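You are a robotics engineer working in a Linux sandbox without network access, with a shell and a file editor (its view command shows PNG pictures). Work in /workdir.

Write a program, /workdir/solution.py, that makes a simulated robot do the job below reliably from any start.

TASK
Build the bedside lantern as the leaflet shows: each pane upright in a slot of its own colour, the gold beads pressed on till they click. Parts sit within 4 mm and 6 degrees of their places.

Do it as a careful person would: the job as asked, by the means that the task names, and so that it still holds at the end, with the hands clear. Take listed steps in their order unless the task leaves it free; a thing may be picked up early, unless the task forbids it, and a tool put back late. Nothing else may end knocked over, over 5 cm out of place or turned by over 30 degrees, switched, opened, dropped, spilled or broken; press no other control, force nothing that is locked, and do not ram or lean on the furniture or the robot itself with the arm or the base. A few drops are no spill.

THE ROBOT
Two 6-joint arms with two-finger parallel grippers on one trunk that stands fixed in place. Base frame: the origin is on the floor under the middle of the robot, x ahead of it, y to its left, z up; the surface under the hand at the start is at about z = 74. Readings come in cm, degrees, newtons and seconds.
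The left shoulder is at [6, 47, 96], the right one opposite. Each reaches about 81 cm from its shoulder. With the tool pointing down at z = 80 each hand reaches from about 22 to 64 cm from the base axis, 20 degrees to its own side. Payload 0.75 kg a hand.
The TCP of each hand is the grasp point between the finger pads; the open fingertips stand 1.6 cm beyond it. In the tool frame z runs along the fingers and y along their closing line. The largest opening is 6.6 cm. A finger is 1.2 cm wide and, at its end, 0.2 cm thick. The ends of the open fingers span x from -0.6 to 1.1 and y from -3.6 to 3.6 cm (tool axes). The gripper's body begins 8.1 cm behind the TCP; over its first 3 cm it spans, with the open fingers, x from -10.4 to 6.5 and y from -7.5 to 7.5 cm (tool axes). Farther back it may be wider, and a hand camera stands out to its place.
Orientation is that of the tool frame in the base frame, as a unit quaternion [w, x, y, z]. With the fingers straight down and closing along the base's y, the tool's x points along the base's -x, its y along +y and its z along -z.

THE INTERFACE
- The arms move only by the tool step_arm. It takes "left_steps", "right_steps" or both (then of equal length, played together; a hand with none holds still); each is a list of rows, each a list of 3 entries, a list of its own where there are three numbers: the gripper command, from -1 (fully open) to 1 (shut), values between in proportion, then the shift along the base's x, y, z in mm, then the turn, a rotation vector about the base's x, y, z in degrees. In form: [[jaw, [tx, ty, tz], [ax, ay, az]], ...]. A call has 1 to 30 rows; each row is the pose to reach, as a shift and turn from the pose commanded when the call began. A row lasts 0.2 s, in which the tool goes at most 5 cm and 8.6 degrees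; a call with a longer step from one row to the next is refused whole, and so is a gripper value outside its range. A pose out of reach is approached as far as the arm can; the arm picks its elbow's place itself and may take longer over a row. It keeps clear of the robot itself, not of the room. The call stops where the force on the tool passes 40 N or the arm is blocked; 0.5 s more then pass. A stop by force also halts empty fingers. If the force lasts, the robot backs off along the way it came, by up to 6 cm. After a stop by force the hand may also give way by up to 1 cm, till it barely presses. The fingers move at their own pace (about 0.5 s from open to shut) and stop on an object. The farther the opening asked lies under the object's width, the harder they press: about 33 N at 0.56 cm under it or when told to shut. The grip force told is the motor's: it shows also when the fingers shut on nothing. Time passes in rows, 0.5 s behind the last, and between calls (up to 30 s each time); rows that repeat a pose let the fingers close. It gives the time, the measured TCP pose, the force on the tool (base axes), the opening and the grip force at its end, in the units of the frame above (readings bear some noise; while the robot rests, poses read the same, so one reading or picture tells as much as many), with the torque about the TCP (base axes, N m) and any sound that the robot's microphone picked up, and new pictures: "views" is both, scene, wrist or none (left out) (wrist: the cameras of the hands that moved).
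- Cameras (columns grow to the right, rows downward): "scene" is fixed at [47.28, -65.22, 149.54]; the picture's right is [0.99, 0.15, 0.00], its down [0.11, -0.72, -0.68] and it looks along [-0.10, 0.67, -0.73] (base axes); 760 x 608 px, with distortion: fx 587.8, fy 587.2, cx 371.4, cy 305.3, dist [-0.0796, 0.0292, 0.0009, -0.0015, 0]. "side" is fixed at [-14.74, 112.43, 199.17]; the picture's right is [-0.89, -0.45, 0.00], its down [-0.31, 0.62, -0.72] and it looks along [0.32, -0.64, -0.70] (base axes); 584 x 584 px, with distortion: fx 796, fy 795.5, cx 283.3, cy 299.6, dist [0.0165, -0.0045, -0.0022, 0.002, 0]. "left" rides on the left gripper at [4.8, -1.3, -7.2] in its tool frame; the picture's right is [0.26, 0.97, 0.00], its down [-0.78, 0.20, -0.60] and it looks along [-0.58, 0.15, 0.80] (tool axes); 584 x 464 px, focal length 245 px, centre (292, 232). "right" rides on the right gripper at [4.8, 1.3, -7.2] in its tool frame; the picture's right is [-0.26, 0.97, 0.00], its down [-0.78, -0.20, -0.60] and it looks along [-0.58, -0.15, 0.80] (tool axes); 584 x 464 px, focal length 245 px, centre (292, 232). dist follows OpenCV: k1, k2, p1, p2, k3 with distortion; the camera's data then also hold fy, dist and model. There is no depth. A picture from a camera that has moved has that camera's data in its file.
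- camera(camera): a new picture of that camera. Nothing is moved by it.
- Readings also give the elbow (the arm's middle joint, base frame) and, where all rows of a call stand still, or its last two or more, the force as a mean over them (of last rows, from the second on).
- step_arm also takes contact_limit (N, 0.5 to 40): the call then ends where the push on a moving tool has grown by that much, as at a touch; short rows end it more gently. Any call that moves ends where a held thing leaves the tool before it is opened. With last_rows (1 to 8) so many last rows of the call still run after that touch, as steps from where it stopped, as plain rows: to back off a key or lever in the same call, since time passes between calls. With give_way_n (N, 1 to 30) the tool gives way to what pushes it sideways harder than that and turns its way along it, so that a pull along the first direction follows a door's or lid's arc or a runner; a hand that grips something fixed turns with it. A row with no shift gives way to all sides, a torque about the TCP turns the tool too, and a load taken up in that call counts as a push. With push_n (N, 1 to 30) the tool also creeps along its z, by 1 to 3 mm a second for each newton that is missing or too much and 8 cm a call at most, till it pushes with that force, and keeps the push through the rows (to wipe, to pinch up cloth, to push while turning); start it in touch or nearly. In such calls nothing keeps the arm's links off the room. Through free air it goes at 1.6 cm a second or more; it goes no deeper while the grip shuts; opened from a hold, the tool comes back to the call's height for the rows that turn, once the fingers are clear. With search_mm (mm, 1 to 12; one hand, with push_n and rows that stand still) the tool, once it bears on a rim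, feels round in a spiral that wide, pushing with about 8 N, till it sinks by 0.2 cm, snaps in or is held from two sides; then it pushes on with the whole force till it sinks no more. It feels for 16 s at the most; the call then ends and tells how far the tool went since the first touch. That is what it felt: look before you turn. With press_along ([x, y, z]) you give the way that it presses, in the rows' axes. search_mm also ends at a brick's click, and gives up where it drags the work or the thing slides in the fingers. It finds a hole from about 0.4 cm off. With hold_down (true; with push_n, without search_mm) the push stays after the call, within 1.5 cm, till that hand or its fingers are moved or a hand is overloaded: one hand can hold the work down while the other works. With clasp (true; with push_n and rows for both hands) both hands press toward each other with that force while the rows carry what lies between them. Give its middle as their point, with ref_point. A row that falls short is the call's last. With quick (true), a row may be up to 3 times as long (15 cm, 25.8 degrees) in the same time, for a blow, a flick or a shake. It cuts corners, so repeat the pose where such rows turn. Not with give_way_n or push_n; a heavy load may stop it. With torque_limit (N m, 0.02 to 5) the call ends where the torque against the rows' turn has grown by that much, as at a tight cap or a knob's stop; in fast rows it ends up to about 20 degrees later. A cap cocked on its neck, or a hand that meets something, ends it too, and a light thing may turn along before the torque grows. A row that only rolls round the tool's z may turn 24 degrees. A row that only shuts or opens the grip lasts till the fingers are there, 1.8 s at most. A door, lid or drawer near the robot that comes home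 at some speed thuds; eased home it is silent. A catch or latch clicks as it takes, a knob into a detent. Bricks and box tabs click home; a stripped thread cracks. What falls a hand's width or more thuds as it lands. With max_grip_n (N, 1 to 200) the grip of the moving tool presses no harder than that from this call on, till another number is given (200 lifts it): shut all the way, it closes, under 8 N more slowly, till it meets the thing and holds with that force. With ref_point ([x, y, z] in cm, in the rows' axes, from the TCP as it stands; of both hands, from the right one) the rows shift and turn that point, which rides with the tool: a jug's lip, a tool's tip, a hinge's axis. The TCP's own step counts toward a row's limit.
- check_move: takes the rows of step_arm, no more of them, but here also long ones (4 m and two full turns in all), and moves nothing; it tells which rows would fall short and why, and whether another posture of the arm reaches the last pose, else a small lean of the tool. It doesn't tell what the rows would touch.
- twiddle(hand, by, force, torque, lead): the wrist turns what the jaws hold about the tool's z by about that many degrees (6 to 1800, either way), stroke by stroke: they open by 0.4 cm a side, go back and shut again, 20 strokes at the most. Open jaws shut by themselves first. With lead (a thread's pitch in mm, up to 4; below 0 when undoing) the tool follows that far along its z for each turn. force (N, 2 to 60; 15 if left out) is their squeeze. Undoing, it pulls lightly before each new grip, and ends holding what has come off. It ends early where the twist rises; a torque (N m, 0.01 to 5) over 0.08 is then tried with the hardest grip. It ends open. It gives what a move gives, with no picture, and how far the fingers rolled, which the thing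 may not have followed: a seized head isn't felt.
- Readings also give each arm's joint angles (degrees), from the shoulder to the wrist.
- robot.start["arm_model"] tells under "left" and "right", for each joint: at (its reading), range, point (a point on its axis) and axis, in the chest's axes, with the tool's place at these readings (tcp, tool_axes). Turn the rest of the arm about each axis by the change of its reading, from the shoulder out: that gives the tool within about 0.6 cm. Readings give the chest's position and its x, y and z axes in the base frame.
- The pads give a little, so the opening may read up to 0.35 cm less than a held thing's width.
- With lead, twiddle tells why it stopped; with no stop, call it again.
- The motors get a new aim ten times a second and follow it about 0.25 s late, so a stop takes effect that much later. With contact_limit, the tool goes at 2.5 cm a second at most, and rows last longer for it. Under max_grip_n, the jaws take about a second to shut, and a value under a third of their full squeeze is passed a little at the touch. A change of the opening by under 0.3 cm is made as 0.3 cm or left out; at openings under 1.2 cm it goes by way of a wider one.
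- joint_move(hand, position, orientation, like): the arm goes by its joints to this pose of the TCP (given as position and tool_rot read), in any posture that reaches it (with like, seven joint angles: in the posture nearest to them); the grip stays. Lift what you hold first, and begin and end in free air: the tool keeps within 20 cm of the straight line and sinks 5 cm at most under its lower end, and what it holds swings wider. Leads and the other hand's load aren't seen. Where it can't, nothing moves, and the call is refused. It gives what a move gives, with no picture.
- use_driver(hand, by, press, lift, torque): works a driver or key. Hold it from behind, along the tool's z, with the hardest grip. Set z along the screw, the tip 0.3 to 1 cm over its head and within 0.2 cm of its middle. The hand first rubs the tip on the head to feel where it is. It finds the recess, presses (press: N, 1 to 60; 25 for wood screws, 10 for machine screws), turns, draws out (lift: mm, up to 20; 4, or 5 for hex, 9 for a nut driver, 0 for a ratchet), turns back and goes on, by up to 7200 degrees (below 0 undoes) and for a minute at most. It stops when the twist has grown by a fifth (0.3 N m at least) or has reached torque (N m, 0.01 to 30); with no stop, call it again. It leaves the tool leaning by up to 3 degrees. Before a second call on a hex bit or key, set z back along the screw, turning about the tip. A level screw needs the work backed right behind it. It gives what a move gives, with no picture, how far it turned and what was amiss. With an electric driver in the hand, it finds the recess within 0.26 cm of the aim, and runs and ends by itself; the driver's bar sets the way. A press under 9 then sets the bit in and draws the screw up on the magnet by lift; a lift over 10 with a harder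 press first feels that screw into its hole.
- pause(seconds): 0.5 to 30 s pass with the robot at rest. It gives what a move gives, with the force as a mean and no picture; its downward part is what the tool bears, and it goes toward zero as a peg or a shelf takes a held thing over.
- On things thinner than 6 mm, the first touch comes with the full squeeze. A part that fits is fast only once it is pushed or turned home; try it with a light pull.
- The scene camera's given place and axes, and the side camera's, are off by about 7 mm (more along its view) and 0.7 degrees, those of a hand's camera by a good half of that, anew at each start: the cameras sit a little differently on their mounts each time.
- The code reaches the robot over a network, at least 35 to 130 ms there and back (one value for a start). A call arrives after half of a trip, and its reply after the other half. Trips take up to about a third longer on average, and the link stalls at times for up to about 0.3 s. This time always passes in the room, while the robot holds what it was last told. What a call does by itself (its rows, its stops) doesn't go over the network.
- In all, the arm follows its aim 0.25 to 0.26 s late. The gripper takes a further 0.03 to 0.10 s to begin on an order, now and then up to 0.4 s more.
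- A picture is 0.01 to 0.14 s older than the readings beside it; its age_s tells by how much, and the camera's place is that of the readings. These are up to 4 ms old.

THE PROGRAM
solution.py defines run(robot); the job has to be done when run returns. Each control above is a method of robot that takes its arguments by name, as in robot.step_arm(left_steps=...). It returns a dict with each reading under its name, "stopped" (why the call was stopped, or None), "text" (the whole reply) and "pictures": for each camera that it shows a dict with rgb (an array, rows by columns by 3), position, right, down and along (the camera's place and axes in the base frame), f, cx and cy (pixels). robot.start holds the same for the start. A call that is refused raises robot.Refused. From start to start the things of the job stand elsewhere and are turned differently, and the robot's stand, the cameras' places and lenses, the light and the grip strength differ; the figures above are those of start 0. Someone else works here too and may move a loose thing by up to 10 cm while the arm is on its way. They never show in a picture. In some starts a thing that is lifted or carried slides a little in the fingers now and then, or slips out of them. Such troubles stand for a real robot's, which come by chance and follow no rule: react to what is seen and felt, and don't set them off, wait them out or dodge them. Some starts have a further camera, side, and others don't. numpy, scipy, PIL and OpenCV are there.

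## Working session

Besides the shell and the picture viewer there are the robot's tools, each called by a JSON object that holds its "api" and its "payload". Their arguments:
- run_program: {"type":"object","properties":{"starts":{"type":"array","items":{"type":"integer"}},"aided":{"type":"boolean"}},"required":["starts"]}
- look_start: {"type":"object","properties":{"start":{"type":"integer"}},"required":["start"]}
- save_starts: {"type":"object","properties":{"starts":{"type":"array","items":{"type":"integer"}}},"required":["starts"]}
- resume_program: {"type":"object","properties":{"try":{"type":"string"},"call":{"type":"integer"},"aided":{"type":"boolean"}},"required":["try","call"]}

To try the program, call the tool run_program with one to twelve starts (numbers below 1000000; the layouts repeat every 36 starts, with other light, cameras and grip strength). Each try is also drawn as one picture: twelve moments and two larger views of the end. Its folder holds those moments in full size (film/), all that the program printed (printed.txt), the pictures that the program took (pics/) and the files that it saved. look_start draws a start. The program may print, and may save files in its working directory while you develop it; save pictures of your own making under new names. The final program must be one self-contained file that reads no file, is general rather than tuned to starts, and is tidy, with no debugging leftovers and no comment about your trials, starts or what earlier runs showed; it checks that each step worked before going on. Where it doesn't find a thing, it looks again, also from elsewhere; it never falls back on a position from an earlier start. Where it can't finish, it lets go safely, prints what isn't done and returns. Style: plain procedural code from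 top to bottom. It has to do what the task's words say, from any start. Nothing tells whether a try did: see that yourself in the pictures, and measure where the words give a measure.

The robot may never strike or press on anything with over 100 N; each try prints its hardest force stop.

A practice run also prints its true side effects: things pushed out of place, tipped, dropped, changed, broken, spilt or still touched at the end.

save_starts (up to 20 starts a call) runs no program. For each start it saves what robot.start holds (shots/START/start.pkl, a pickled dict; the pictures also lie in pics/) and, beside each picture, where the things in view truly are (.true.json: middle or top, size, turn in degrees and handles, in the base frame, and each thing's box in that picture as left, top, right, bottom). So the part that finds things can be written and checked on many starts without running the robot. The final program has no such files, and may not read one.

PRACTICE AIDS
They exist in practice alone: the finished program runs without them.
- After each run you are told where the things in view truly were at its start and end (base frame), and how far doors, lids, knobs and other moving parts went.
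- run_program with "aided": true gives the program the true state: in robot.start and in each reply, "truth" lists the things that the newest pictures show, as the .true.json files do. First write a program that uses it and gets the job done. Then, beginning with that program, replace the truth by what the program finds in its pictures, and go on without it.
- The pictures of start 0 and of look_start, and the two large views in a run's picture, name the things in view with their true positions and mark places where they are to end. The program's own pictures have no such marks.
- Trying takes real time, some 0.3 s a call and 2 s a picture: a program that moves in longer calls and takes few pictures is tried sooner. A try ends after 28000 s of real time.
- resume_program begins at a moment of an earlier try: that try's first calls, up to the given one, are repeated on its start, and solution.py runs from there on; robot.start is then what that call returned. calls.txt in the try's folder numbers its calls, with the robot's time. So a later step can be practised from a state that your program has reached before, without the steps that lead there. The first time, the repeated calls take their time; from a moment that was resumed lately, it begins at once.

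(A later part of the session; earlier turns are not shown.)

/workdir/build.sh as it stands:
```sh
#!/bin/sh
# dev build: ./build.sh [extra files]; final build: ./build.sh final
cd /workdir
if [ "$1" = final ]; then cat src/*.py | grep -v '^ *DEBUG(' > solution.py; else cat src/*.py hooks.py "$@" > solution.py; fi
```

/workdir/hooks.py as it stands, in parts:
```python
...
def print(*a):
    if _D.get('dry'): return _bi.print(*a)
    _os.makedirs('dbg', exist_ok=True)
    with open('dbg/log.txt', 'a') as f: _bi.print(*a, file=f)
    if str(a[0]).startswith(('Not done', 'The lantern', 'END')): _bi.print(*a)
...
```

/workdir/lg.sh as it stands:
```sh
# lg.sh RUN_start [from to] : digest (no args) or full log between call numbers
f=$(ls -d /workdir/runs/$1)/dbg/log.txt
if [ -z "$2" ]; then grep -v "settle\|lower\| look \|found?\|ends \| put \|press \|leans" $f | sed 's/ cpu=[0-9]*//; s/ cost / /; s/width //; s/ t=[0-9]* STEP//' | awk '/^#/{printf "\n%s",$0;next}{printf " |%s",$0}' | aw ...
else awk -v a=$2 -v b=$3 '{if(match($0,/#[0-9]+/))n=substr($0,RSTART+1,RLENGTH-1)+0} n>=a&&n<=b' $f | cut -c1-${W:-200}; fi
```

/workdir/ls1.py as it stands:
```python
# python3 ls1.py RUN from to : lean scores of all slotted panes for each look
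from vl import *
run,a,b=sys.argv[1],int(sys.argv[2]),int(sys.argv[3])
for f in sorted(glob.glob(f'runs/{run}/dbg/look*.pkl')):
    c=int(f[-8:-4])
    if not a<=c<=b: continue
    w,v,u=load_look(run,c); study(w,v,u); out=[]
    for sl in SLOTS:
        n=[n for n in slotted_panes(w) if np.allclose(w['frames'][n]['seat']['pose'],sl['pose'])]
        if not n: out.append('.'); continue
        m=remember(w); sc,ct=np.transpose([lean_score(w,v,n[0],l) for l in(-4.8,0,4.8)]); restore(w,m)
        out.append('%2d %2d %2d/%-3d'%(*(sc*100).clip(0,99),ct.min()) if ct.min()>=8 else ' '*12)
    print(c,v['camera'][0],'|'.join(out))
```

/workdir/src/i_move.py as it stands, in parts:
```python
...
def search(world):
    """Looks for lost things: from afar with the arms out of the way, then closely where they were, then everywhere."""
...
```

View /workdir/v/a.png

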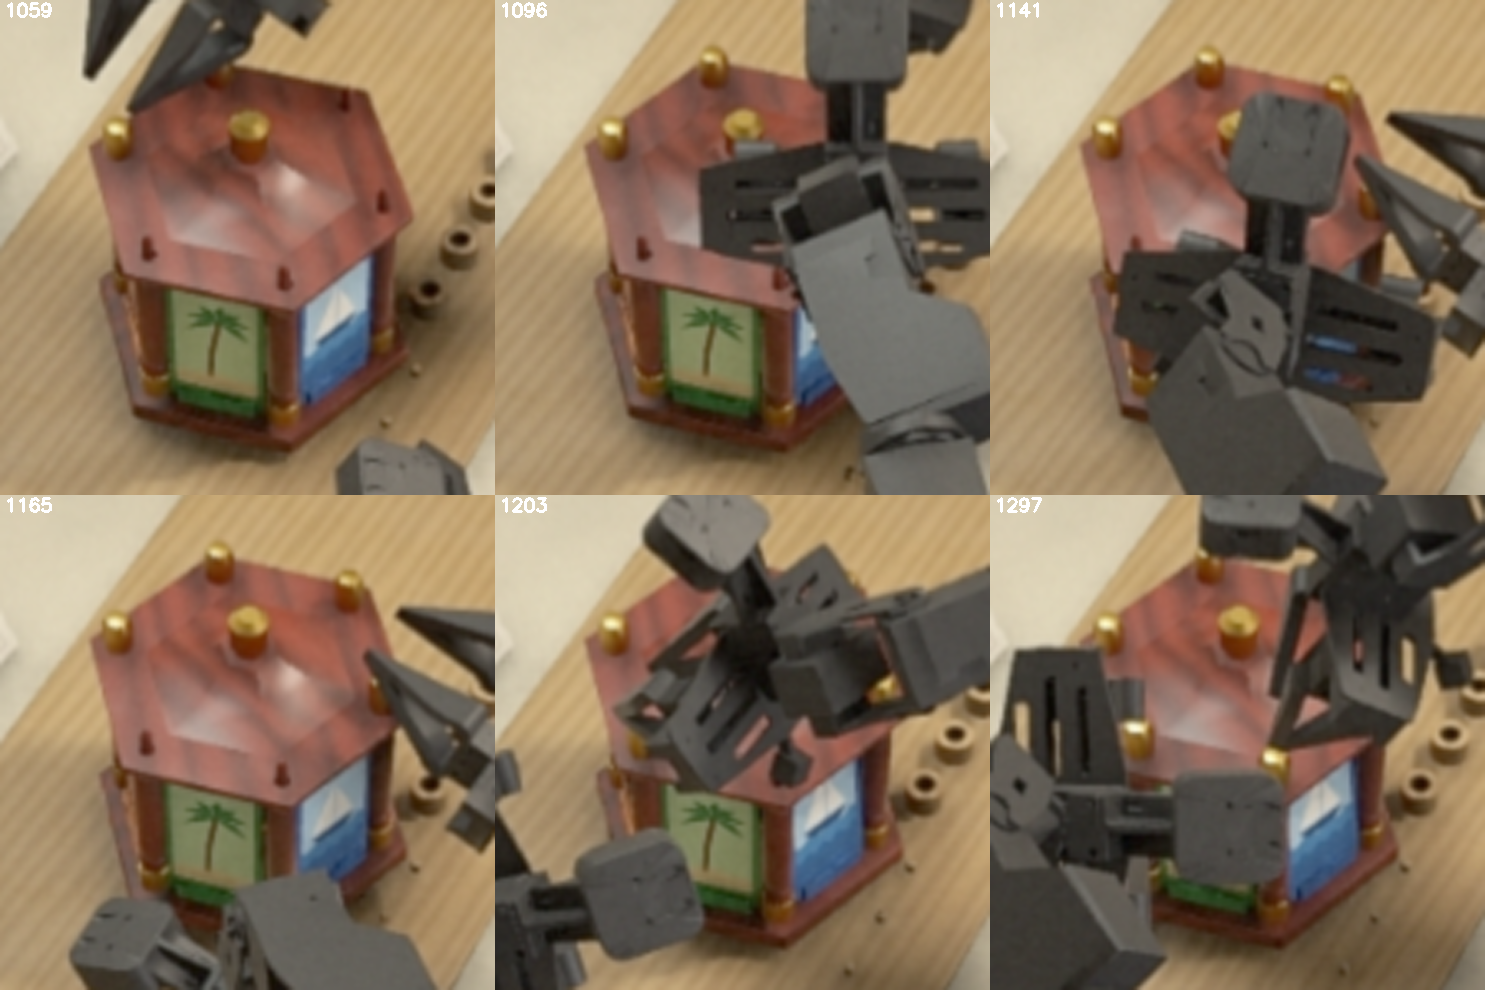

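```bash
cd /workdir && cat > tp.py <<'EOF'
import glob,re,collections
C=collections.Counter();N=collections.Counter()
for f in sorted(glob.glob('runs/05[1-9]*/dbg/log.txt')+glob.glob('runs/06*/dbg/log.txt')+glob.glob('runs/042*/dbg/log.txt')):
    phase='idle';what='';seen=set();known=False
    for l in open(f):
        if ' STEP ' in l: pass
        if 'leans t=' in l: known=any(abs(float(x))>1.7 for x in re.findall(r'(-?\d+\.\d)/',l))
        m=re.match(r' plan (\w+).*-> ([a-z]+)',l)
        if m: what=m[1]+'>'+m[2]; phase='take'; N[what]+=1; seen=set()
        if l.startswith(' stroke'): what='stroke';phase='x';N[what]+=1;seen=set()
        if ' lower ' in l and phase=='take': phase='put'
        if 'TIPPED' in l and (what,phase) not in seen:
            seen.add((what,phase)); C[what,phase]+=1
            if phase=='take': print(f.split('/')[1],what,l.strip()[:60],'known' if known else '')
for k in sorted(N): print(k,N[k],{p:C[k,p] for p in('take','put','x') if C[k,p]})
EOF
python3 tp.py; W=150 sh lg.sh 054_start80 700 820 | grep -i "STEP\|plan\|Trouble\|stop\|rim" 
```

```text
042_start60 pane>slot #255 TIPPED pane 5 right camera [103. 104. 103.] [0.06 0.09  
051_start65 pane>slot #326 TIPPED pane 1 right camera [114.  89.  94.] [0.66 0.06  
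051_start65 post>socket #384 TIPPED pane 1 right camera [63. 89. 86.] [0.73 0.04 0.0 
051_start65 post>socket #455 TIPPED pane 1 right camera [138. 135.  89.] [0.72 0.01  
051_start65 post>socket #519 TIPPED pane 1 right camera [67. 60. 84.] [0.89 0.01 0.0 
051_start66 pane>slot #243 TIPPED pane 1 left camera [92. 83. 74.] [0.01 0.04 0.86 
051_start66 bead>spare #1191 TIPPED pane 3 left camera [52. 71. 84.] [0.03 0.06 0.4 
051_start69 pane>slot #197 TIPPED pane 3 left camera [82. 73. 64.] [0.   0.21 0.84 
051_start70 pane>slot #180 TIPPED pane 1 left camera [108. 105. 104.] [0.   0.02 0 
051_start73 post>socket #425 TIPPED pane 1 right camera [63. 86. 91.] [0.59 0.04 0.0 
052_start1 post>socket #433 TIPPED pane 5 left camera [53. 77. 97.] [0.59 0.11 0.05 
053_start0 pane>slot #401 TIPPED pane 5 left camera [69. 56. 47.] [0.04 0.03 0.6  
053_start1 post>socket #446 TIPPED pane 0 left camera [ 67.  77. 103.] [0.48 0.1  0 
053_start17 pane>slot #306 TIPPED pane 4 left camera [81. 75. 70.] [0.   0.21 0.76 
053_start62 pane>spare #421 TIPPED pane 0 left camera [87. 87. 86.] [0.84 0.06 0.01 
053_start62 pane>slot #534 TIPPED pane 0 right camera [64. 85. 89.] [0.12 0.04 0.6 
053_start9 pane>slot #166 TIPPED pane 3 scene camera [48. 54. 57.] [0.06 0.05 0.6 
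053_start9 pane>slot #201 TIPPED pane 3 left camera [112. 109. 106.] [0.01 0.08 0 
053_start9 pane>slot #257 TIPPED pane 3 left camera [108. 105. 104.] [0.02 0.09 0 
053_start9 pane>slot #307 TIPPED pane 3 right camera [111. 106. 106.] [0.01 0.02  
053_start9 post>socket #688 TIPPED pane 1 right camera [40. 52. 48.] [0.74 0.14 0.2 
054_start107 bead>pin #1186 TIPPED pane 0 left camera [26. 47. 72.] [0.   0.01 0.5 
054_start107 bead>pin #1247 TIPPED pane 3 right camera [ 42.  56. 111.] [0.74 0.07 known
054_start76 pane>slot #211 TIPPED pane 4 right camera [ 96. 114. 127.] [0.05 0.05  
054_start76 pane>slot #324 TIPPED pane 4 left camera [73. 67. 61.] [0.   0.02 0.87 
054_start81 pane>slot #175 TIPPED pane 3 right camera [96. 93. 67.] [0.03 0.19 0.7 
054_start81 pane>slot #241 TIPPED pane 3 right camera [23. 37. 53.] [0.03 0.01 0.7 
054_start85 pane>slot #421 TIPPED pane 4 left camera [100.  81.  72.] [0.03 0.08 0 
054_start85 pane>slot #490 TIPPED pane 4 left camera [78. 73. 66.] [0.01 0.05 0.85 
054_start87 pane>slot #348 TIPPED pane 0 left camera [88. 83. 80.] [0.02 0.02 0.52 
054_start87 post>socket #402 TIPPED pane 0 left camera [ 86.  88. 104.] [0.03 0.02 0 
054_start87 post>socket #462 TIPPED pane 0 right camera [115. 128. 115.] [0.07 0.06  
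054_start87 post>socket #516 TIPPED pane 0 left camera [ 99. 101.  81.] [0.55 0.07 0 
bead>pin 222 {'take': 2}
bead>spare 82 {'take': 1}
candle>ring 48 {}
candle>spare 1 {}
pane>slot 333 {'take': 19, 'put': 5}
pane>spare 4 {'take': 1}
pane>stand 5 {}
post>socket 288 {'take': 10, 'put': 6}
post>spare 6 {}
post>stand 27 {}
roof>top 36 {}
stroke 187 {'x': 41}
 plan bead 0 cost 1.53 left width 1.75 tilt -75 -> pin2
   #711 step_arm: stopped in row 3 (left hand): the force on the tool passed its limit at 43 N (the readings are from after the stop); the commanded p
Trouble: stopped in row 3 (left hand): the force on the tool passed its limit at 43 N (the readings are from after the stop); the commanded pose is no
#712 t=1048 cpu=56 STEP bead pin0
 plan bead 0 cost 3.03 left width 1.75 tilt -75 -> pin2
Trouble: the fingers met something beside the bead.
#728 t=1077 cpu=57 STEP bead pin0
 plan bead 4 cost 3.47 left width 1.75 tilt 90 -> pin2
   #772 step_arm: heard: snap
#777 t=1152 cpu=59 STEP bead pin0
 plan bead 0 cost 3.13 left width 1.75 tilt 90 -> pin1
   #790 step_arm: stopped in row 2 (left hand): the force on the tool passed its limit at 42 N (the readings are from after the stop); the commanded p
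Trouble: stopped in row 2 (left hand): the force on the tool passed its limit at 42 N (the readings are from after the stop); the commanded pose is no
#791 t=1170 cpu=60 STEP bead pin0
 plan bead 0 cost 6.55 left width 1.75 tilt -75 -> pin1
Trouble: the fingers met something beside the bead.
#803 t=1187 cpu=62 STEP bead pin0
 plan bead 0 cost 6.12 left width 1.75 tilt -90 -> pin1
Trouble: the fingers met something beside the bead.
#813 t=1197 cpu=63 STEP bead pin0
 plan bead 0 cost 6.41 left width 1.75 tilt -90 -> pin1
```

```bash
cd /workdir && cat runs/054_start80/printed.txt; W=150 sh lg.sh 054_start80 820 1013 | grep -i "STEP\|plan\|Trouble\|stop\|rim"; for s in 75 76 77 81 82 83 84 85 87 88; do echo "== $s"; grep -i -B0 "Trouble" runs/054_start$s/dbg/log.txt | cut -c1-120; done
```

```text
The lantern is built.
END t=1492 cpu=76 calls=1013
   #852 step_arm: heard: snap
#857 t=1252 cpu=67 STEP bead pin0
 plan bead 3 cost 9.21 right width 1.75 tilt -120 -> spare[ -5. -31.   1.]
The bead met the rim; aiming again.
The bead met the rim; aiming again.
#893 t=1301 cpu=68 STEP bead pin0
 plan bead 3 cost 0.51 right width 1.75 tilt 52 -> pin0
The bead met the rim; aiming again.
   #948 step_arm: heard: snap
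#953 t=1384 cpu=70 STEP bead pin5
 plan bead 1 cost 9.70 left width 1.75 tilt 105 -> spare[-0. 22.  1.]
Trouble: the bead is not where it was.
#961 t=1402 cpu=71 STEP bead pin5
 plan bead 1 cost 2.11 left width 1.75 tilt 45 -> pin5
   #1003 step_arm: heard: snap
#1008 t=1478 cpu=76 STEP check None
== 75
== 76
Trouble: the bead is not where it was.
== 77
== 81
== 82
Trouble: the straight way is out of reach.
--
Trouble: the bead lies otherwise than it seemed.
== 83
Trouble: the part or its place has shifted.
--
Trouble: the part or its place has shifted.
--
Trouble: the part or its place has shifted.
== 84
Trouble: the bead is not where it was.
--
Trouble: the bead is not where it was.
== 85
Trouble: the bead is not where it was.
== 87
== 88
Trouble: the bead is not where it was.
```

```bash
cd /workdir && cat > tp2.py <<'EOF'
import glob,re,collections
for f in sorted(glob.glob('runs/05[0-9]*/dbg/log.txt')+glob.glob('runs/049*/dbg/log.txt')+glob.glob('runs/06*/dbg/log.txt')):
    d=f[:-12]; T={}
    for l in open(d+'/calls.txt'):
        p=l.split()
        try: T[int(p[0])]=float(p[1].rstrip('s'))
        except: pass
    out=[];n=0;last={}
    for l in open(f):
        m=re.search(r'#(\d+)',l)
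        if m: n=int(m[1])
        m=re.match(r' plan (\w+)',l)
        if m: out.append({'pane':'p','post':'o','roof':'ROOF','bead':'','candle':''}[m[1]])
        m=re.match(r' stroke pane (\d)',l)
        if m: out.append('[R%s]'%m[1]); cur=m[1]; last[cur]=None
        if ' STEP ' in l:
            for k in last:
                if last[k] is None: last[k]=T.get(n,0)
        m=re.search(r'TIPPED pane (\d)',l)
        if m and last.get(m[1]): out.append('<%s+%d>'%(m[1],T.get(n,0)-last[m[1]]))
    s=''.join(out)
    if '[' in s: print(d[5:],s)
EOF
head -3 runs/054_start87/calls.txt; python3 tp2.py
```

```text
1 0.8 s joint_move
2 1.6 s joint_move
3 4.2 s step_arm
049_start57 [R1][R3]<1+56>[R1][R3]<1+44>[R1]<1+0>[R1][R3][R3][R4][R4][R4][R5][R4][R4][R4]ooROOFROOF
051_start65 p[R4]pppp[R1]p<1+29>[R1]o<1+29>[R1]o<1+37>[R1]o<1+37>[R1]oooROOF
051_start66 p[R4]p[R1][R1]p<1+32>[R1]ppp[R0]oooooo<0+367><4+792>[R0][R2][R0]<2+20>[R2][R4][R2]<4+41>[R4][R5]<4+46>[R4]oROOF
051_start67 p[R4]pppppooooo[R0][R1]<0+405>[R0][R1][R2][R3][R2]oo[R2]oROOF
051_start69 pp[R3]p<3+36>[R3]pppoooooooROOF
051_start70 p[R1]p<1+35>[R1]ppp[R0]ppoooooooROOF
051_start73 ppppppoo[R1]o<1+36>[R1]oooROOF
051_start74 pp[R4]pppppoooooooROOF
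051_start79 pppppp[R3]ppooooooROOF
052_start1 pp[R4]p[R4]ppppp[R5]o<5+42>[R5]oooooo
052_start14 p[R4][R4]p[R4]pppp
052_start18 p[R3]p[R3][R4]<3+30>[R3][R4]<3+30>[R3]pp[R5]pp
052_start9 ppppppppp[R1][R1][R1]
053_start0 ppp[R3][R3][R3]pp[R5][R5]p<5+42>[R5][R5]pooooooo
053_start1 ppppppp[R4]pp[R0]o<0+42>[R0]ooooooooooooo
053_start17 ppp[R3][R4]p<4+29>[R4]ppp[R1][R1]poooooooooooooooooooooo
053_start62 pppppp[R0]p<0+25>[R0]p[R0]p<0+38>[R0]pppppoooooooo
053_start9 pp[R3]p<3+25>[R3]p<3+39>[R3]p<3+22>[R3][R3]ppppppp[R4]p[R1][R1][R1]o<1+18>[R1]ooooooooooooooooooo
054_start76 pp[R4]p<4+37>[R4]p<4+47>[R4]p<4+28>[R4]pooooooROOF
054_start80 ppppp[R1]poooooooROOF
054_start81 p[R3]p<3+33>[R3]p<3+30>[R3][R3]pppooo[R1][R2][R2][R5]oooROOF
054_start82 pp[R2]pppp[R3]pooooooROOF
054_start85 pp[R3][R4]<3+12>[R3]<4+12>[R4]<3+11>[R3]<4+11>[R4]<3+12>[R3]<4+14>[R4]<3+14>[R3]<4+14>[R4]<3+12>[R3]<4+13>[R4]<3+11>[R3]<4+11>[R4]p<4+31>[R4]p<4+31>[R4]ppooooooROOF
054_start87 pppppp[R0]p<0+38>[R0]o<0+34>[R0]o<0+39>[R0]o<0+40>[R0]ooooROOF
054_start88 pp[R4]pppp[R1]poooooooROOF
```

```bash
cd /workdir && export OMP_NUM_THREADS=1 OPENBLAS_NUM_THREADS=1 && W=150 sh lg.sh 054_start85 182 266 | grep -v settle | grep -v " look "; sed -n 195,222p runs/054_start85/calls.txt | tr '\n' ';'; python3 ls1.py 054_start85 180 250 | cut -c1-120
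```

```text
#182 t=300 cpu=15 STEP orange pane slot1
   leans t= 300  -0.3/?     .      .      .      .   5.0/?
    ends bead 2 scene [ 0.49  0.2  10.    0.7 ] 1.8
 stroke pane 4 0.4308932585865135 left [ 0.81 -0.11 -0.57] 5.08931874815947
 lean pane 4 4.998510192728635 [ 0.09 -0.03  3.21]
 lean pane 4 4.9175740638893926 [ 0.02 -0.04  0.82]
  #191 TIPPED pane 3 left camera [108. 111. 112.] [0.01 0.01 0.74]
 lean pane 4 4.67127167482811 [ 0.11 -0.06  0.11]
 lean pane 4 0.5064520921553011 [0.14 0.06 0.15]
 lean pane 4 -0.19569865351297017 [0.06 0.03 0.16]
 lean pane 4 -0.1428011442523009 [0.2  0.07 0.85]
#200 t=341 cpu=17 STEP orange pane slot1
   leans t= 341   4.8/?     .      .      .      .  -0.1/?
    ends bead 2 scene [ 0.49  0.09 10.    0.69] 1.7
 stroke pane 3 0.4802672290064721 left [ 0.82  0.   -0.57] 4.858935043645549
 lean pane 3 4.724588273990116 [-0.   -0.09  3.02]
 lean pane 3 4.7918233851757055 [-0.05 -0.06  0.74]
  #209 TIPPED pane 4 left camera [90. 88. 83.] [0.02 0.02 0.68]
 lean pane 3 4.206580366574292 [ 0.07 -0.13  0.12]
 lean pane 3 0.18835980435286204 [ 0.06 -0.1   0.15]
 lean pane 3 -0.292773974304582 [ 0.09 -0.12  0.66]
#216 t=379 cpu=18 STEP orange pane slot1
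   leans t= 379  -0.3/?     .      .      .      .   4.8/?
    ends bead 2 scene [ 0.49  0.01 10.    0.68] 1.4
 stroke pane 4 0.43011238107896943 left [ 0.81 -0.11 -0.57] 4.890559655684169
 lean pane 4 4.971603769452451 [ 0.2  -0.03  2.97]
 lean pane 4 4.92523722888356 [0.04 0.02 0.59]
  #225 TIPPED pane 3 left camera [105. 108. 110.] [0.02 0.01 0.6 ]
 lean pane 4 4.8859765120938805 [ 0.12 -0.07  0.12]
 lean pane 4 0.07107184354238907 [ 0.04 -0.    0.17]
 lean pane 4 -0.10445952308166082 [0.18 0.1  0.72]
#232 t=416 cpu=19 STEP orange pane slot1
   leans t= 416   4.8/?     .      .      .      .  -0.1/?
    ends bead 2 scene [ 0.49  0.04 10.    0.65] 1.2
 stroke pane 3 0.4803729799195382 left [ 0.82  0.   -0.57] 4.927104192020635
 lean pane 3 4.775632900263798 [-0.06 -0.01  2.98]
 lean pane 3 4.6896003448913595 [ 0.02 -0.09  0.73]
  #241 TIPPED pane 4 left camera [88. 85. 81.] [0.03 0.02 0.64]
 lean pane 3 4.278677527959371 [ 0.1  -0.07  0.13]
 lean pane 3 0.35760715252953745 [ 0.06 -0.03  0.16]
 lean pane 3 -0.2831601375229076 [ 0.13 -0.13  0.83]
#248 t=454 cpu=20 STEP orange pane slot1
   leans t= 454  -0.3/?     .      .      .      .   4.8/?
    ends bead 2 scene [ 0.5   0.17 10.    0.72] 1.2
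 stroke pane 4 0.4291725553152238 left [ 0.81 -0.11 -0.57] 4.844637994658527
 lean pane 4 4.922557084410321 [0.03 0.09 3.06]
 lean pane 4 4.92546252188908 [-0.01  0.07  0.67]
  #257 TIPPED pane 3 left camera [109. 111. 113.] [0.02 0.   0.72]
 lean pane 4 4.427678986241869 [ 0.15 -0.05  0.12]
 lean pane 4 0.21693938625472522 [0.12 0.05 0.16]
 lean pane 4 -0.0283370147051014 [0.24 0.09 0.73]
#264 t=491 cpu=21 STEP orange pane slot1
   leans t= 491   4.8/?     .      .      .      .  -0.0/?
    ends bead 2 scene [ 0.5   0.13 10.    0.67] 1.2
 stroke pane 3 0.4803460023606262 left [ 0.82  0.   -0.57] 4.942944203864878
195 317.9 s camera;196 324.7 s step_arm;197 331.3 s step_arm;198 337.9 s step_arm;199 337.9 s camera;200 340.8 s step_arm;201 340.9 s camera;202 342.3 s step_arm;203 346.9 s step_arm;204 349.3 s step_arm;205 349.3 s camera;206 350.8 s step_arm;207 350.9 s camera;208 352.8 s step_arm;209 352.9 s camera;210 355.6 s step_arm;211 355.6 s camera;212 362.3 s step_arm;213 368.9 s step_arm;214 375.6 s step_arm;215 375.7 s camera;216 378.6 s step_arm;217 378.7 s camera;218 380.1 s step_arm;219 384.8 s step_arm;220 387.1 s step_arm;221 387.2 s camera;222 388.6 s step_arm;181 l 11 75  4/170|.|.|.|.| 3  0 69/99 
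183 s  9 91 14/41 |.|.|.|.| 4  6 64/30 
187 l  1 62  6/53 |.|.|.|.| 0  0 68/134
189 l  1 72  1/96 |.|.|.|.| 0  4 58/166
191 l  1  0 74/109|.|.|.|.| 1  9 53/169
193 l  2  0 77/133|.|.|.|.| 8 54 15/153
195 l  2  0 77/135|.|.|.|.|11 61  7/154
199 l  1  1 68/126|.|.|.|.| 9 65  1/170
201 s  1 16 91/45 |.|.|.|.| 2 67  0/31 
205 l  0  6 74/144|.|.|.|.|            
207 l  0 15 69/168|.|.|.|.| 1 65  1/70 
209 l  0 22 52/171|.|.|.|.| 1  2 64/83 
211 l 16 68  7/148|.|.|.|.| 3  1 64/105
215 l 17 72  4/167|.|.|.|.| 3  0 58/100
217 s  9 91 16/42 |.|.|.|.| 3  6 64/31 
221 l  1 64  2/58 |.|.|.|.| 0  0 73/138
223 l  1 72  0/101|.|.|.|.| 1  4 58/168
225 l  1  0 72/105|.|.|.|.| 0  3 64/170
227 l  2  0 73/134|.|.|.|.| 4 74  4/154
231 l  1  1 70/129|.|.|.|.| 6 70  1/170
233 s  2 15 91/45 |.|.|.|.| 2 67  0/31 
237 l  0  8 73/145|.|.|.|.|            
239 l  0 16 68/167|.|.|.|.| 2 55  1/70 
241 l  0 21 56/170|.|.|.|.| 2  2 60/83 
243 l 12 67  8/148|.|.|.|.| 2  0 62/101
247 l 16 70  4/170|.|.|.|.| 2  0 53/95 
249 s  9 91 16/42 |.|.|.|.| 3  5 65/31 
```

```bash
cd /workdir && sed -n 1,175p src/g_look.py; sed -n 1,91p src/d_kit.py
```

```text
# ---------------------------------------------------------------- matching the model to a picture

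GOOD_FIT = 0.33
SURE = 1.5  # the evidence from which it is taken as known which end of a bead has the hole
TIPPED = 4.8  # the lean at which a pane that has lost its balance comes to rest in its slot


def samples(world, view, wanted, spacing, most):
    """Edge samples of the wanted things, with how they move in the picture for each of the estimated errors."""
    names, bodies = scenery(world)
    camera = placed(world, view["camera"])
    s = edge_samples(view, camera, bodies, [names.index(name) for name in wanted], spacing, most)
    if s is None:
        return None
    p = apply(inverse(camera), s["point"])
    pull = view["f"] / p[:, 2, None, None] * (camera[:3, :2].T - (p[:, :2] / p[:, 2:])[..., None] * camera[:3, 2])
    pull = np.concatenate([pull, np.radians(np.cross(s["point"][:, None], pull))], axis=2)
    s["slope"], own = np.zeros((len(p), 2, len(world["error"]))), motion(world, view["camera"])
    for b in np.unique(s["body"]):
        s["slope"][s["body"] == b] = pull[s["body"] == b] @ (motion(world, names[b]) - own)
    s["across"], s["name"] = np.einsum("ni,nij->nj", s["normal"], s["slope"]), np.array(names)[s["body"]]
    return s


def sweep(world, view, wanted):
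    """Tries many errors within the model's doubt and keeps those that suit the picture best; returns their score."""
    s = samples(world, view, wanted, 4.0, max(120 // len(wanted), 60))
    if s is None:
        return 0.0
    s = {key: v[::1 + len(v) // 200] for key, v in s.items()}
    variance, shapes = np.linalg.eigh(s["across"] @ world["cov"] @ s["across"].T)
    variance, shapes = np.maximum(variance[-7:], 1e-6), shapes[:, -7:]
    modes, sizes = world["cov"] @ s["across"].T @ shapes / np.sqrt(variance), np.sqrt(variance / len(shapes))
    moves = (s["slope"] @ modes).reshape(-1, len(sizes)).T
    width = float(np.clip(np.round(sizes[-1] / 4), 1.5, 5))
    count = int(np.clip(4 * np.prod(np.maximum(2.5 * sizes / width, 1)), 60, 4000))
    tries = np.vstack([0 * sizes, 1.3 * world["random"].normal(size=(count, len(sizes))) * (sizes > 0.3 * width)])
    for width in (width, max(0.7 * width, 1.5), max(0.45 * width, 1.5), 1.5):
        pixels = s["pixel"] + (tries @ moves).reshape(len(tries), -1, 2)
        scores = edge_scores(view, s, pixels, s["normal"], width) * np.exp(-0.008 * np.sum(tries ** 2, axis=1))
        best = tries[np.argsort(-scores)[:6]]
        steps = world["random"].normal(size=(30, *best.shape)) * np.minimum(0.55 * width / sizes, 0.5)
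        tries = np.vstack([best, *(best + steps)])
    world["error"] += modes @ best[0]
    return scores.max() * min(len(s["pixel"]) / 10, 1)


def absorb(world, view, wanted):
    """Corrects the model by the edges of the wanted things. Returns for each (how well it fits, its count of samples)."""
    prior, cov, fits = world["error"].copy(), world["cov"], {}
    if wanted:
        sweep(world, view, wanted)
    for reach, widths in ((5, (2.5, 2.5, 2, 1.5, 1.2)), (3, (1.2, 1, 0.9, 0.8))):
        s = samples(world, view, wanted, 3.0, 300)
        if s is None:
            world["error"] = prior
            return fits
        J, start = s["across"], world["error"].copy()
        offsets, likely = edge_candidates(view, s, reach)
        doubt, counts = np.sqrt(np.sum(J @ cov * J, axis=1) + 0.8 ** 2), np.bincount(s["body"])[s["body"]]
        for width in widths:
            width = np.minimum(width, doubt)
            near = likely * np.exp(-0.5 * ((offsets - (J @ (world["error"] - start))[:, None]) / width[:, None]) ** 2)
            total = near.sum(1)
            match, target = total / (total + 0.2), np.sum(near * offsets, axis=1) / (total + 1e-9)
            weighted = J.T * (match / width ** 2 / (1 + counts / 40))
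            after = np.linalg.solve(np.eye(len(cov)) + cov @ (weighted @ J), cov)
            world["error"] = prior + after @ (weighted @ (target + J @ (start - prior)))
        fits.update({name: (match[s["name"] == name].mean(), np.sum(s["name"] == name)) for name in map(str, set(s["name"]))})
        wanted = [name for name in wanted if name in fits and fits[name][0] > GOOD_FIT and fits[name][1] >= 8]
    if wanted:
        world["cov"] = (after + after.T) / 2
    else:
        world["error"] = prior
    return fits


def hunt(world, view, name, parent, guesses, doubt, along=()):
    """Puts a thing at the best of several guessed poses, each tried with some leeway; returns the score."""
    def put_at(T, leeway):
        set_frame(world, name, parent, T, np.zeros(6), known=True)
        add_doubt(world, name, leeway, placed(world, parent) @ shift(apply(T, middle_of(world, name))))

    error, results = world["error"].copy(), []
    for T in guesses:
        put_at(T, doubt)
        results.append((sweep(world, view, [name, *along]), relative(world, name, parent)))
        world["error"] = error.copy()
    score, T = max(results, key=lambda result: result[0])
    put_at(T, np.minimum(doubt, spread(1.0, 8.0)))
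    return score


def allow_slip(world, name, amount):
    """Allows for a thing having slid by about this much: in the fingers, in its seat or on the board."""
    parent = world["frames"][name]["parent"]
    if parent in HANDS:
        add_doubt(world, name, amount * spread((1, 0.06, 1), (0.9, 14, 0.9)), placed(world, parent) @ shift(0.3, 0, 1.0))
    elif parent == "plinth":
        add_doubt(world, name, amount * spread((0.3, 0.3, 0.2), 5))
    else:
        add_doubt(world, name, amount * spread((1, 1, 0.05), (0.5, 0.5, 8)), shift(centre(world, name)))


def poor(fit):
    return fit is not None and fit[0] < GOOD_FIT and fit[1] >= 14


def good(fit):
    return fit is not None and fit[0] > 0.42 and fit[1] >= 12


def amiss(fit, least):
    """Whether a fit is hardly better than chance although at least so many samples are in view."""
    return fit is not None and fit[0] < 0.2 and fit[1] >= least


def joint_fit(fits, names):
    """The fit of several things taken together."""
    shares, counts = np.reshape([fits[name] for name in names if name in fits], (-1, 2)).T
    return shares @ counts / max(counts.sum(), 1), counts.sum()


def study(world, view, unsure=()):
    """Matches first the things that have lain still, which fixes the camera, then each thing that may have moved."""
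    alone = [name for name in things(world) if name in unsure or world["frames"][name]["parent"] in HANDS]
    still, before = [name for name in things(world) if name not in alone], remember(world)
    fits = absorb(world, view, still)
    if poor(fits.get("board")):
        first = remember(world)
        restore(world, before)
        add_doubt(world, "board", spread((0.3, 0.3, 0.05), (0.1, 0.1, 0.8)))
        add_doubt(world, world["frames"][view["camera"]]["parent"] or "board", spread(0.15, 0.4))
        again = absorb(world, view, still)
        if good(again.get("board")) and joint_fit(again, still)[0] > joint_fit(fits, still)[0] + 0.1:
            fits = again
        else:
            restore(world, first)
    for name in alone:
        fits.update(absorb(world, view, [name]))
    for name in slotted_panes(world):
        if name in fits and not (world["frames"][name]["checked"] and good(fits[name])):
            fits.update(weigh_leans(world, view, name))
    for name, fit in fits.items():
        frame = world["frames"][name]
        if frame["kind"] == "bead" and frame["parent"] != "plinth" and (frame["evidence"] < 2 * SURE or not good(fit) or name in alone):
            fits[name] = fit = weigh_ends(world, view, name) or fit
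        if name in fallen(world) and name not in alone and fit[1] >= 100:
            T = relative(world, name, "board")
            hunt(world, view, name, "board", [T, T @ end_for_end(world, name)], spread(0.2, 2))
            fits[name] = fit = absorb(world, view, [name]).get(name, fit)
        if poor(fit) and name != "board" and (name in alone or fit[1] >= 40):
            before = remember(world)
            allow_slip(world, name, 0.8 if name in alone else 0.4)
            fit = absorb(world, view, [name]).get(name)
            if good(fit):
                fits[name] = fit
            else:
                restore(world, before)
    return fits


def lean_score(world, view, name, lean):
    """Gives a pane this lean in its slot; returns how well the edges that a lean would shift match, and their count."""
    frame = world["frames"][name]
    set_frame(world, name, "plinth", frame["seat"]["pose"] @ turn("y", lean), spread(0.06, 0.7))
    s, axis = samples(world, view, [name], 3.0, 200), frame["slot"].start + 4
    telling = [] if s is None else np.flatnonzero(np.abs(s["across"][:, axis]) * TIPPED > 2.5)
    if len(telling) == 0:
        return 0.0, 0
    s = {key: v[telling] for key, v in s.items()}
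    pixels = s["pixel"] + np.multiply.outer([-0.6, 0, 0.6], s["slope"][:, :, axis])
    return edge_scores(view, s, pixels, s["normal"], 1.5).max(), len(telling)


# ---------------------------------------------------------------- the kit; each part's origin is the middle of its foot

WOOD, STAND, CLOTH, WAX = (150, 110, 70), (105, 72, 42), (184, 161, 135), (208, 181, 143)
RED, BRASS, GOLD, DARK, GREY = (108, 49, 35), (175, 115, 35), (150, 100, 22), (36, 13, 3), (45, 42, 40)
FRAME = {"blue": (70, 97, 148), "orange": (220, 117, 45), "green": (88, 130, 65)}
WINDOW = {"blue": (190, 200, 205), "orange": (255, 195, 120), "green": (205, 215, 140)}
TABLE_HEIGHT, BOARD_THICKNESS = 74.0, 0.6
BOARD_X, BOARD_Y = (-19.97, 12.86), (-41.8, 41.8)
DECK, SOCKET_RIM, RING_RIM = 2.02, 3.75, 2.73
PANE_HEIGHT, SHOULDER_HEIGHT, POST_HEIGHT, EAVES, BEAD_LENGTH = 11.53, 11.77, 14.1, 0.52, 2.37
CORNERS = turn("z", 30 + 60 * np.arange(6)) @ shift(7.793, 0)
SIDES = turn("z", 60 * np.arange(6)) @ shift(6.751, 0)
SIDE_COLOURS = ["blue", "orange", "green"] * 2
POST_STANDS = shift(-13.0, -15 - 4.4 * np.arange(6))
PANE_STANDS = shift(np.repeat([-9.5, 5.5], 3), np.tile([18.0, 27.0, 36.0], 2))
STAND_COLOURS = ["orange", "blue", "green", "blue", "green", "orange"]


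def disc(T, radius, height, colour):
    """A thin disc on a surface: the opening of a hole, or a face that catches the light."""
    return solid(apply(T, lathe([(radius, height - 0.01), (radius, height + 0.01)])), colour)


def board_shape():
    """The board with its stands and pegs, the table under it and the room that the leaflet takes behind it."""
    solids = [solid(box(BOARD_X, BOARD_Y, (-BOARD_THICKNESS, 0)), WOOD),
              solid(box((-24, 45), (-58, 58), (-4, -BOARD_THICKNESS)), CLOTH, edges=False)]
    solids += [solid(box((x, x + 6), (-24, 24), (-BOARD_THICKNESS, z)), CLOTH, edges=False) for x, z in ((17, 11), (23, 22), (29, 32))]
    solids += [solid(apply(T, lathe([(1.18, 0), (1.18, 1.68)], 16)), STAND) for T in POST_STANDS]
    solids += [solid(apply(T, box((-0.68, 0.68), (-2.3, 2.3), (0, 1.2))), STAND) for T in PANE_STANDS]
    solids += [solid(lathe([(0.3, 0), (0.3, 0.6)], 8) + (-14.5, 4.18 * k - 10, 0), STAND, edges=False) for k in range(6)]
    return shape(solids)


def plinth_shape():
    solids = [solid(lathe([(9.64, 0.5), (9.75, 0.72), (9.75, 1.8), (9.64, DECK)], 6), RED),
              solid(lathe([(2.324, DECK), (2.324, RING_RIM)], 32), BRASS), disc(np.eye(4), 1.978, RING_RIM, RED)]
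    for corner, side, colour in zip(CORNERS, SIDES, SIDE_COLOURS):
        solids += [solid(apply(corner, lathe([(0.937, DECK), (0.937, SOCKET_RIM)])), BRASS),
                   disc(corner, 0.614, SOCKET_RIM, DARK)]
        solids += [solid(apply(side, box((0.285 * s, 0.692 * s), (-2.29, 2.29), (DECK, 3.19))), FRAME[colour])
                   for s in (-1, 1)]
    return shape(solids)


def candle_shape():
    return shape([solid(lathe([(1.896, 0), (1.896, 4.95)]), WAX), disc(np.eye(4), 1.9, 4.96, (255, 238, 200)),
                  solid(lathe([(0.2, 4.96), (0.4, 5.8), (0.08, 6.8)], 12), (225, 145, 50))])


def pane_shape(colour):
    return shape([solid(box((-0.259, 0.259), (-2.816, 2.816), (0, PANE_HEIGHT)), FRAME[colour]),
                  solid(box((-0.265, 0.265), (-2.453, 2.453), (3.2, 11.167)), WINDOW[colour]),
                  solid(box((-0.265, 0.265), (-2.453, 2.453), (2.6, 3.2)), WINDOW[colour], edges=False)])


def post_shape():
    return shape([solid(lathe([(0.41, 0), (0.565, 0.12), (0.565, 1.77)]), RED),
                  solid(lathe([(0.825, 1.77), (0.825, SHOULDER_HEIGHT)]), RED),
                  solid(lathe([(0.335, SHOULDER_HEIGHT), (0.335, 13.59), (0.147, POST_HEIGHT)], 16), RED)])


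def roof_shape():
    solids = [solid(lathe(profile, 6), RED) for profile in
              ([(9.574, 0), (9.574, EAVES)], [(6.22, EAVES), (3.13, 1.52)], [(3.13, 1.52), (1.17, 3.21)])]
    solids.append(solid(lathe([(1.087, 3.21), (1.087, 5.14), (0.59, 5.65)]), BRASS))
    return shape(solids + [disc(corner, 0.457, EAVES, DARK) for corner in CORNERS])


def bead_shape():
    return shape([solid(lathe([(0.78, 0), (0.875, 0.2), (0.875, 1.63), (0.8, 1.94), (0.55, BEAD_LENGTH)]), GOLD),
                  disc(np.eye(4), 0.375, 0, DARK)])


def lying(height, middle):
    """A part on its side with its middle over the origin."""
    return shift(-middle, 0, height) @ turn("y", 90)


# period: the turn about its own axis after which a part looks the same; rests: the ways it can lie on a flat top
KINDS = {
    "board": {"shape": board_shape(), "colour": WOOD, "period": 360, "rests": [np.eye(4)]},
    "plinth": {"shape": plinth_shape(), "colour": RED, "period": 180, "rests": [np.eye(4)]},
    "candle": {"shape": candle_shape(), "colour": WAX, "period": 15, "rests": [np.eye(4), lying(1.9, 2.5)]},
    "post": {"shape": post_shape(), "colour": RED, "period": 15, "rests": [lying(0.825, 6.8)]},
    "roof": {"shape": roof_shape(), "colour": RED, "period": 60, "rests": [np.eye(4)]},
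    "bead": {"shape": bead_shape(), "colour": GOLD, "period": 15, "rests": [lying(0.875, 1.15), np.eye(4)]},
    **{colour + " pane": {"shape": pane_shape(colour), "colour": FRAME[colour], "period": 180, "rests": [lying(0.26, 5.8)]}
       for colour in FRAME}}
```

```bash
cd /workdir && ls runs | tail -52 | tr '\n' ' '; diff <(sed -n '/^def right_pane/,/^def drag_plinth/p' runs/049_start57/solution.py) <(sed -n '/^def right_pane/,/^def drag_plinth/p' runs/050_start57/solution.py); tail -60 runs/050_start57/solution.py | cut -c1-200; cat resume.py
```

```text
042_start56 042_start57 042_start58 042_start59 042_start60 042_start61 042_start63 042_start78 043_start55 044_start57 045_start57 046_start57 047_start57 048_start57 049_start57 050_start57 051_start64 051_start65 051_start66 051_start67 051_start68 051_start69 051_start70 051_start72 051_start73 051_start74 051_start79 051_start98 052_start0 052_start1 052_start14 052_start17 052_start18 052_start9 053_start0 053_start1 053_start14 053_start17 053_start62 053_start9 054_start107 054_start75 054_start76 054_start77 054_start80 054_start81 054_start82 054_start83 054_start84 054_start85 054_start87 054_start88     set_frame(w,name,'plinth',w['frames'][name]['seat']['pose']@turn('y',t if t and abs(t)>1 else 0),spread(.05,(.3,1.5,1.)))
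    absorb(w,v,[n for n in things(w) if 'pane' not in n]); absorb(w,v,[name])
    R=inverse(seat_pose(w,w['frames'][name]['seat']))@placed(w,name)
    return t,np.degrees(apply(R,(0,0,11.5))[0]/11.5)
def stance_for(w,name,mask=None):
    frame, maps, (tools, wide, narrow) = w["frames"][name], height_maps(w, [name]), STRADDLES
    rated = np.array([[stances(w, maps, hand, frame["kind"], seat_pose(w, frame["seat"]), tools, gaps) for gaps in (wide, narrow)] for hand in HANDS])
    costs = rated[:, :, 0].mean(1) + 0.4 * narrow + (0 if mask is None else np.where(mask(tools),0,np.inf))
    arm, k = np.unravel_index(costs.argmin(), costs.shape); h=HANDS[arm]; rise=max(rated[arm, :, 1, k].max(), 5.0)
    _bi.print('stance',name,h,costs.min().round(1),tools[k,:3,1],tools[k,:3,2],wide[k].round(2),narrow[k].round(2))
    tool=lambda z,x=0: seat_pose(w, frame["seat"]) @ shift(x, 0, z) @ tools[k]
    clear_the_line(w, h, tool(np.linspace(0, rise, 4))); set_fingers(w,h,wide[k]); travel(w,h,joints_for(w,h,tool(rise)))
    for z in(3.,0.): glide(w,h,tool(z)); look(w,h)
    return h,tool,wide[k],narrow[k],rise
def rows(w,h,gaps,**k):
    J=[float(1-2*g/6.6) for g in gaps]
    r=w['robot'].step_arm(**{h+'_steps':[[j,[0,0,0],[0,0,0]] for j in J]},**k); take_readings(w,r); w[h]['jaw']=J[-1]
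def f1(m): return '%s/%.1f'%m
def top_stance(w,name,mask=None):
    frame, maps = w["frames"][name], height_maps(w, [name]); tools,c0=TOUCHES
    rated = np.array([[stances(w, maps, hand, frame["kind"], seat_pose(w, frame["seat"]), shift(x,0,0)@tools, 0.) for x in (-.9,.9)] for hand in HANDS])
    costs = rated[:, :, 0].mean(1) + c0
    arm, k = np.unravel_index(costs.argmin(), costs.shape); h=HANDS[arm]; rise=max(rated[arm, :, 1, k].max(), 5.0)
    _bi.print('stance',name,h,costs.min().round(1),tools[k,:3,2])
    tool=lambda z,x=0: seat_pose(w, frame["seat"]) @ shift(x, 0, z) @ tools[k]
    clear_the_line(w, h, tool(np.linspace(0, rise, 4))); set_fingers(w,h,0); travel(w,h,joints_for(w,h,tool(rise)))
    for z in(3.,1.): glide(w,h,tool(z)); look(w,h)
    return h,tool,rise
def sag(w,h,force):
    slopes = motion(w, h)[:, w["frames"][h + " joints"]["slot"]]
    lever = np.degrees(slopes[2] + np.radians(np.cross(slopes[3:].T, apply(placed(w, h), TIP))[:, 2]))
    return -force*lever/STIFFNESS
def drag(w,h,T,force,pace=.2):
    start = placed(w, h); way = untwist(inverse(start) @ T); count=int(np.linalg.norm(way[:3])/pace)+2
    steps = joints_for(w, h, start @ twist(np.arange(0, count + 1)[:, None] / count * way))
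    d=steps[-1]-steps[0]; lead=lead_for(steps[0],np.clip(d/.1,-1,1))+sag(w,h,force)
    play(w,h,list(steps+lead)+[steps[-1]+lead])
def at(w,h,name,tool): return ((apply(placed(w,h),TIP)-apply(tool(0),TIP))@seat_pose(w,w['frames'][name]['seat'])[:3,:3])[[0,2]].round(2)
def run(robot):
    w=begin2(robot); look(w,'scene')
    for name in('pane 3','pane 4'):
        h,tool,rise=top_stance(w,name)
        t,e=measure(w,name,h); res={}; n=seat_pose(w,w['frames'][name]['seat'])[:3,0]
        def goto(L,tol):
            for j in range(4):
                a=measure(w,name,h)[1]
                if abs(a-L)<tol or at(w,h,name,tool)[1]<-.4 or j==3: break
                creep(w,h,(L-a)/57.3*11.5*n,10,4)
            return a
        for k in range(26):
            x=e/57.3*11.2; v=['plain','centre'][k%2]
            glide(w,h,tool(.5,x)); settle(w,h,tool(.5,x),TIP,.1); glide(w,h,tool(-.15,x),.3)
            if abs(e)<3: e=[4.8,-4.8][k//2%2]; goto(e,1.)
            b=goto(-2.4*np.sign(e),.8) if v=='centre' else 0
            a=goto(0,.5); z=at(w,h,name,tool)[1]
            creep(w,h,.5*UP,60); w['robot'].pause(seconds=3.); d=measure(w,name,h)
            res.setdefault(v,[]).append('%.0f:%.1f>%.1f'%(b,a,d[1])+('!' if z<-.4 else '')); t,e=d
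            if t is None or sum("!" in x for r in res.values() for x in r)>3: break
        for v in res: _bi.print(v,*res[v])
        glide(w,h,tool(rise))
# python3 resume.py RUN CALL [limit] : builds solution.py that goes on from dbg/step<CALL>.pkl
import sys,base64,zlib,os
run,call=sys.argv[1],int(sys.argv[2])
b=base64.b64encode(zlib.compress(open(f'runs/{run}/dbg/step{call:04d}.pkl','rb').read())).decode()
open('x.py','w').write(f'''
import base64,zlib
_D['calls']={call}; _D['limit']={int(sys.argv[3]) if len(sys.argv)>3 else 2500}
def new_world(robot): return _unsnap(_pk.loads(zlib.decompress(base64.b64decode("{b}"))),robot)
def survey(world): pass
def find_board(world): return True
''')
os.system('./build.sh x.py')
```

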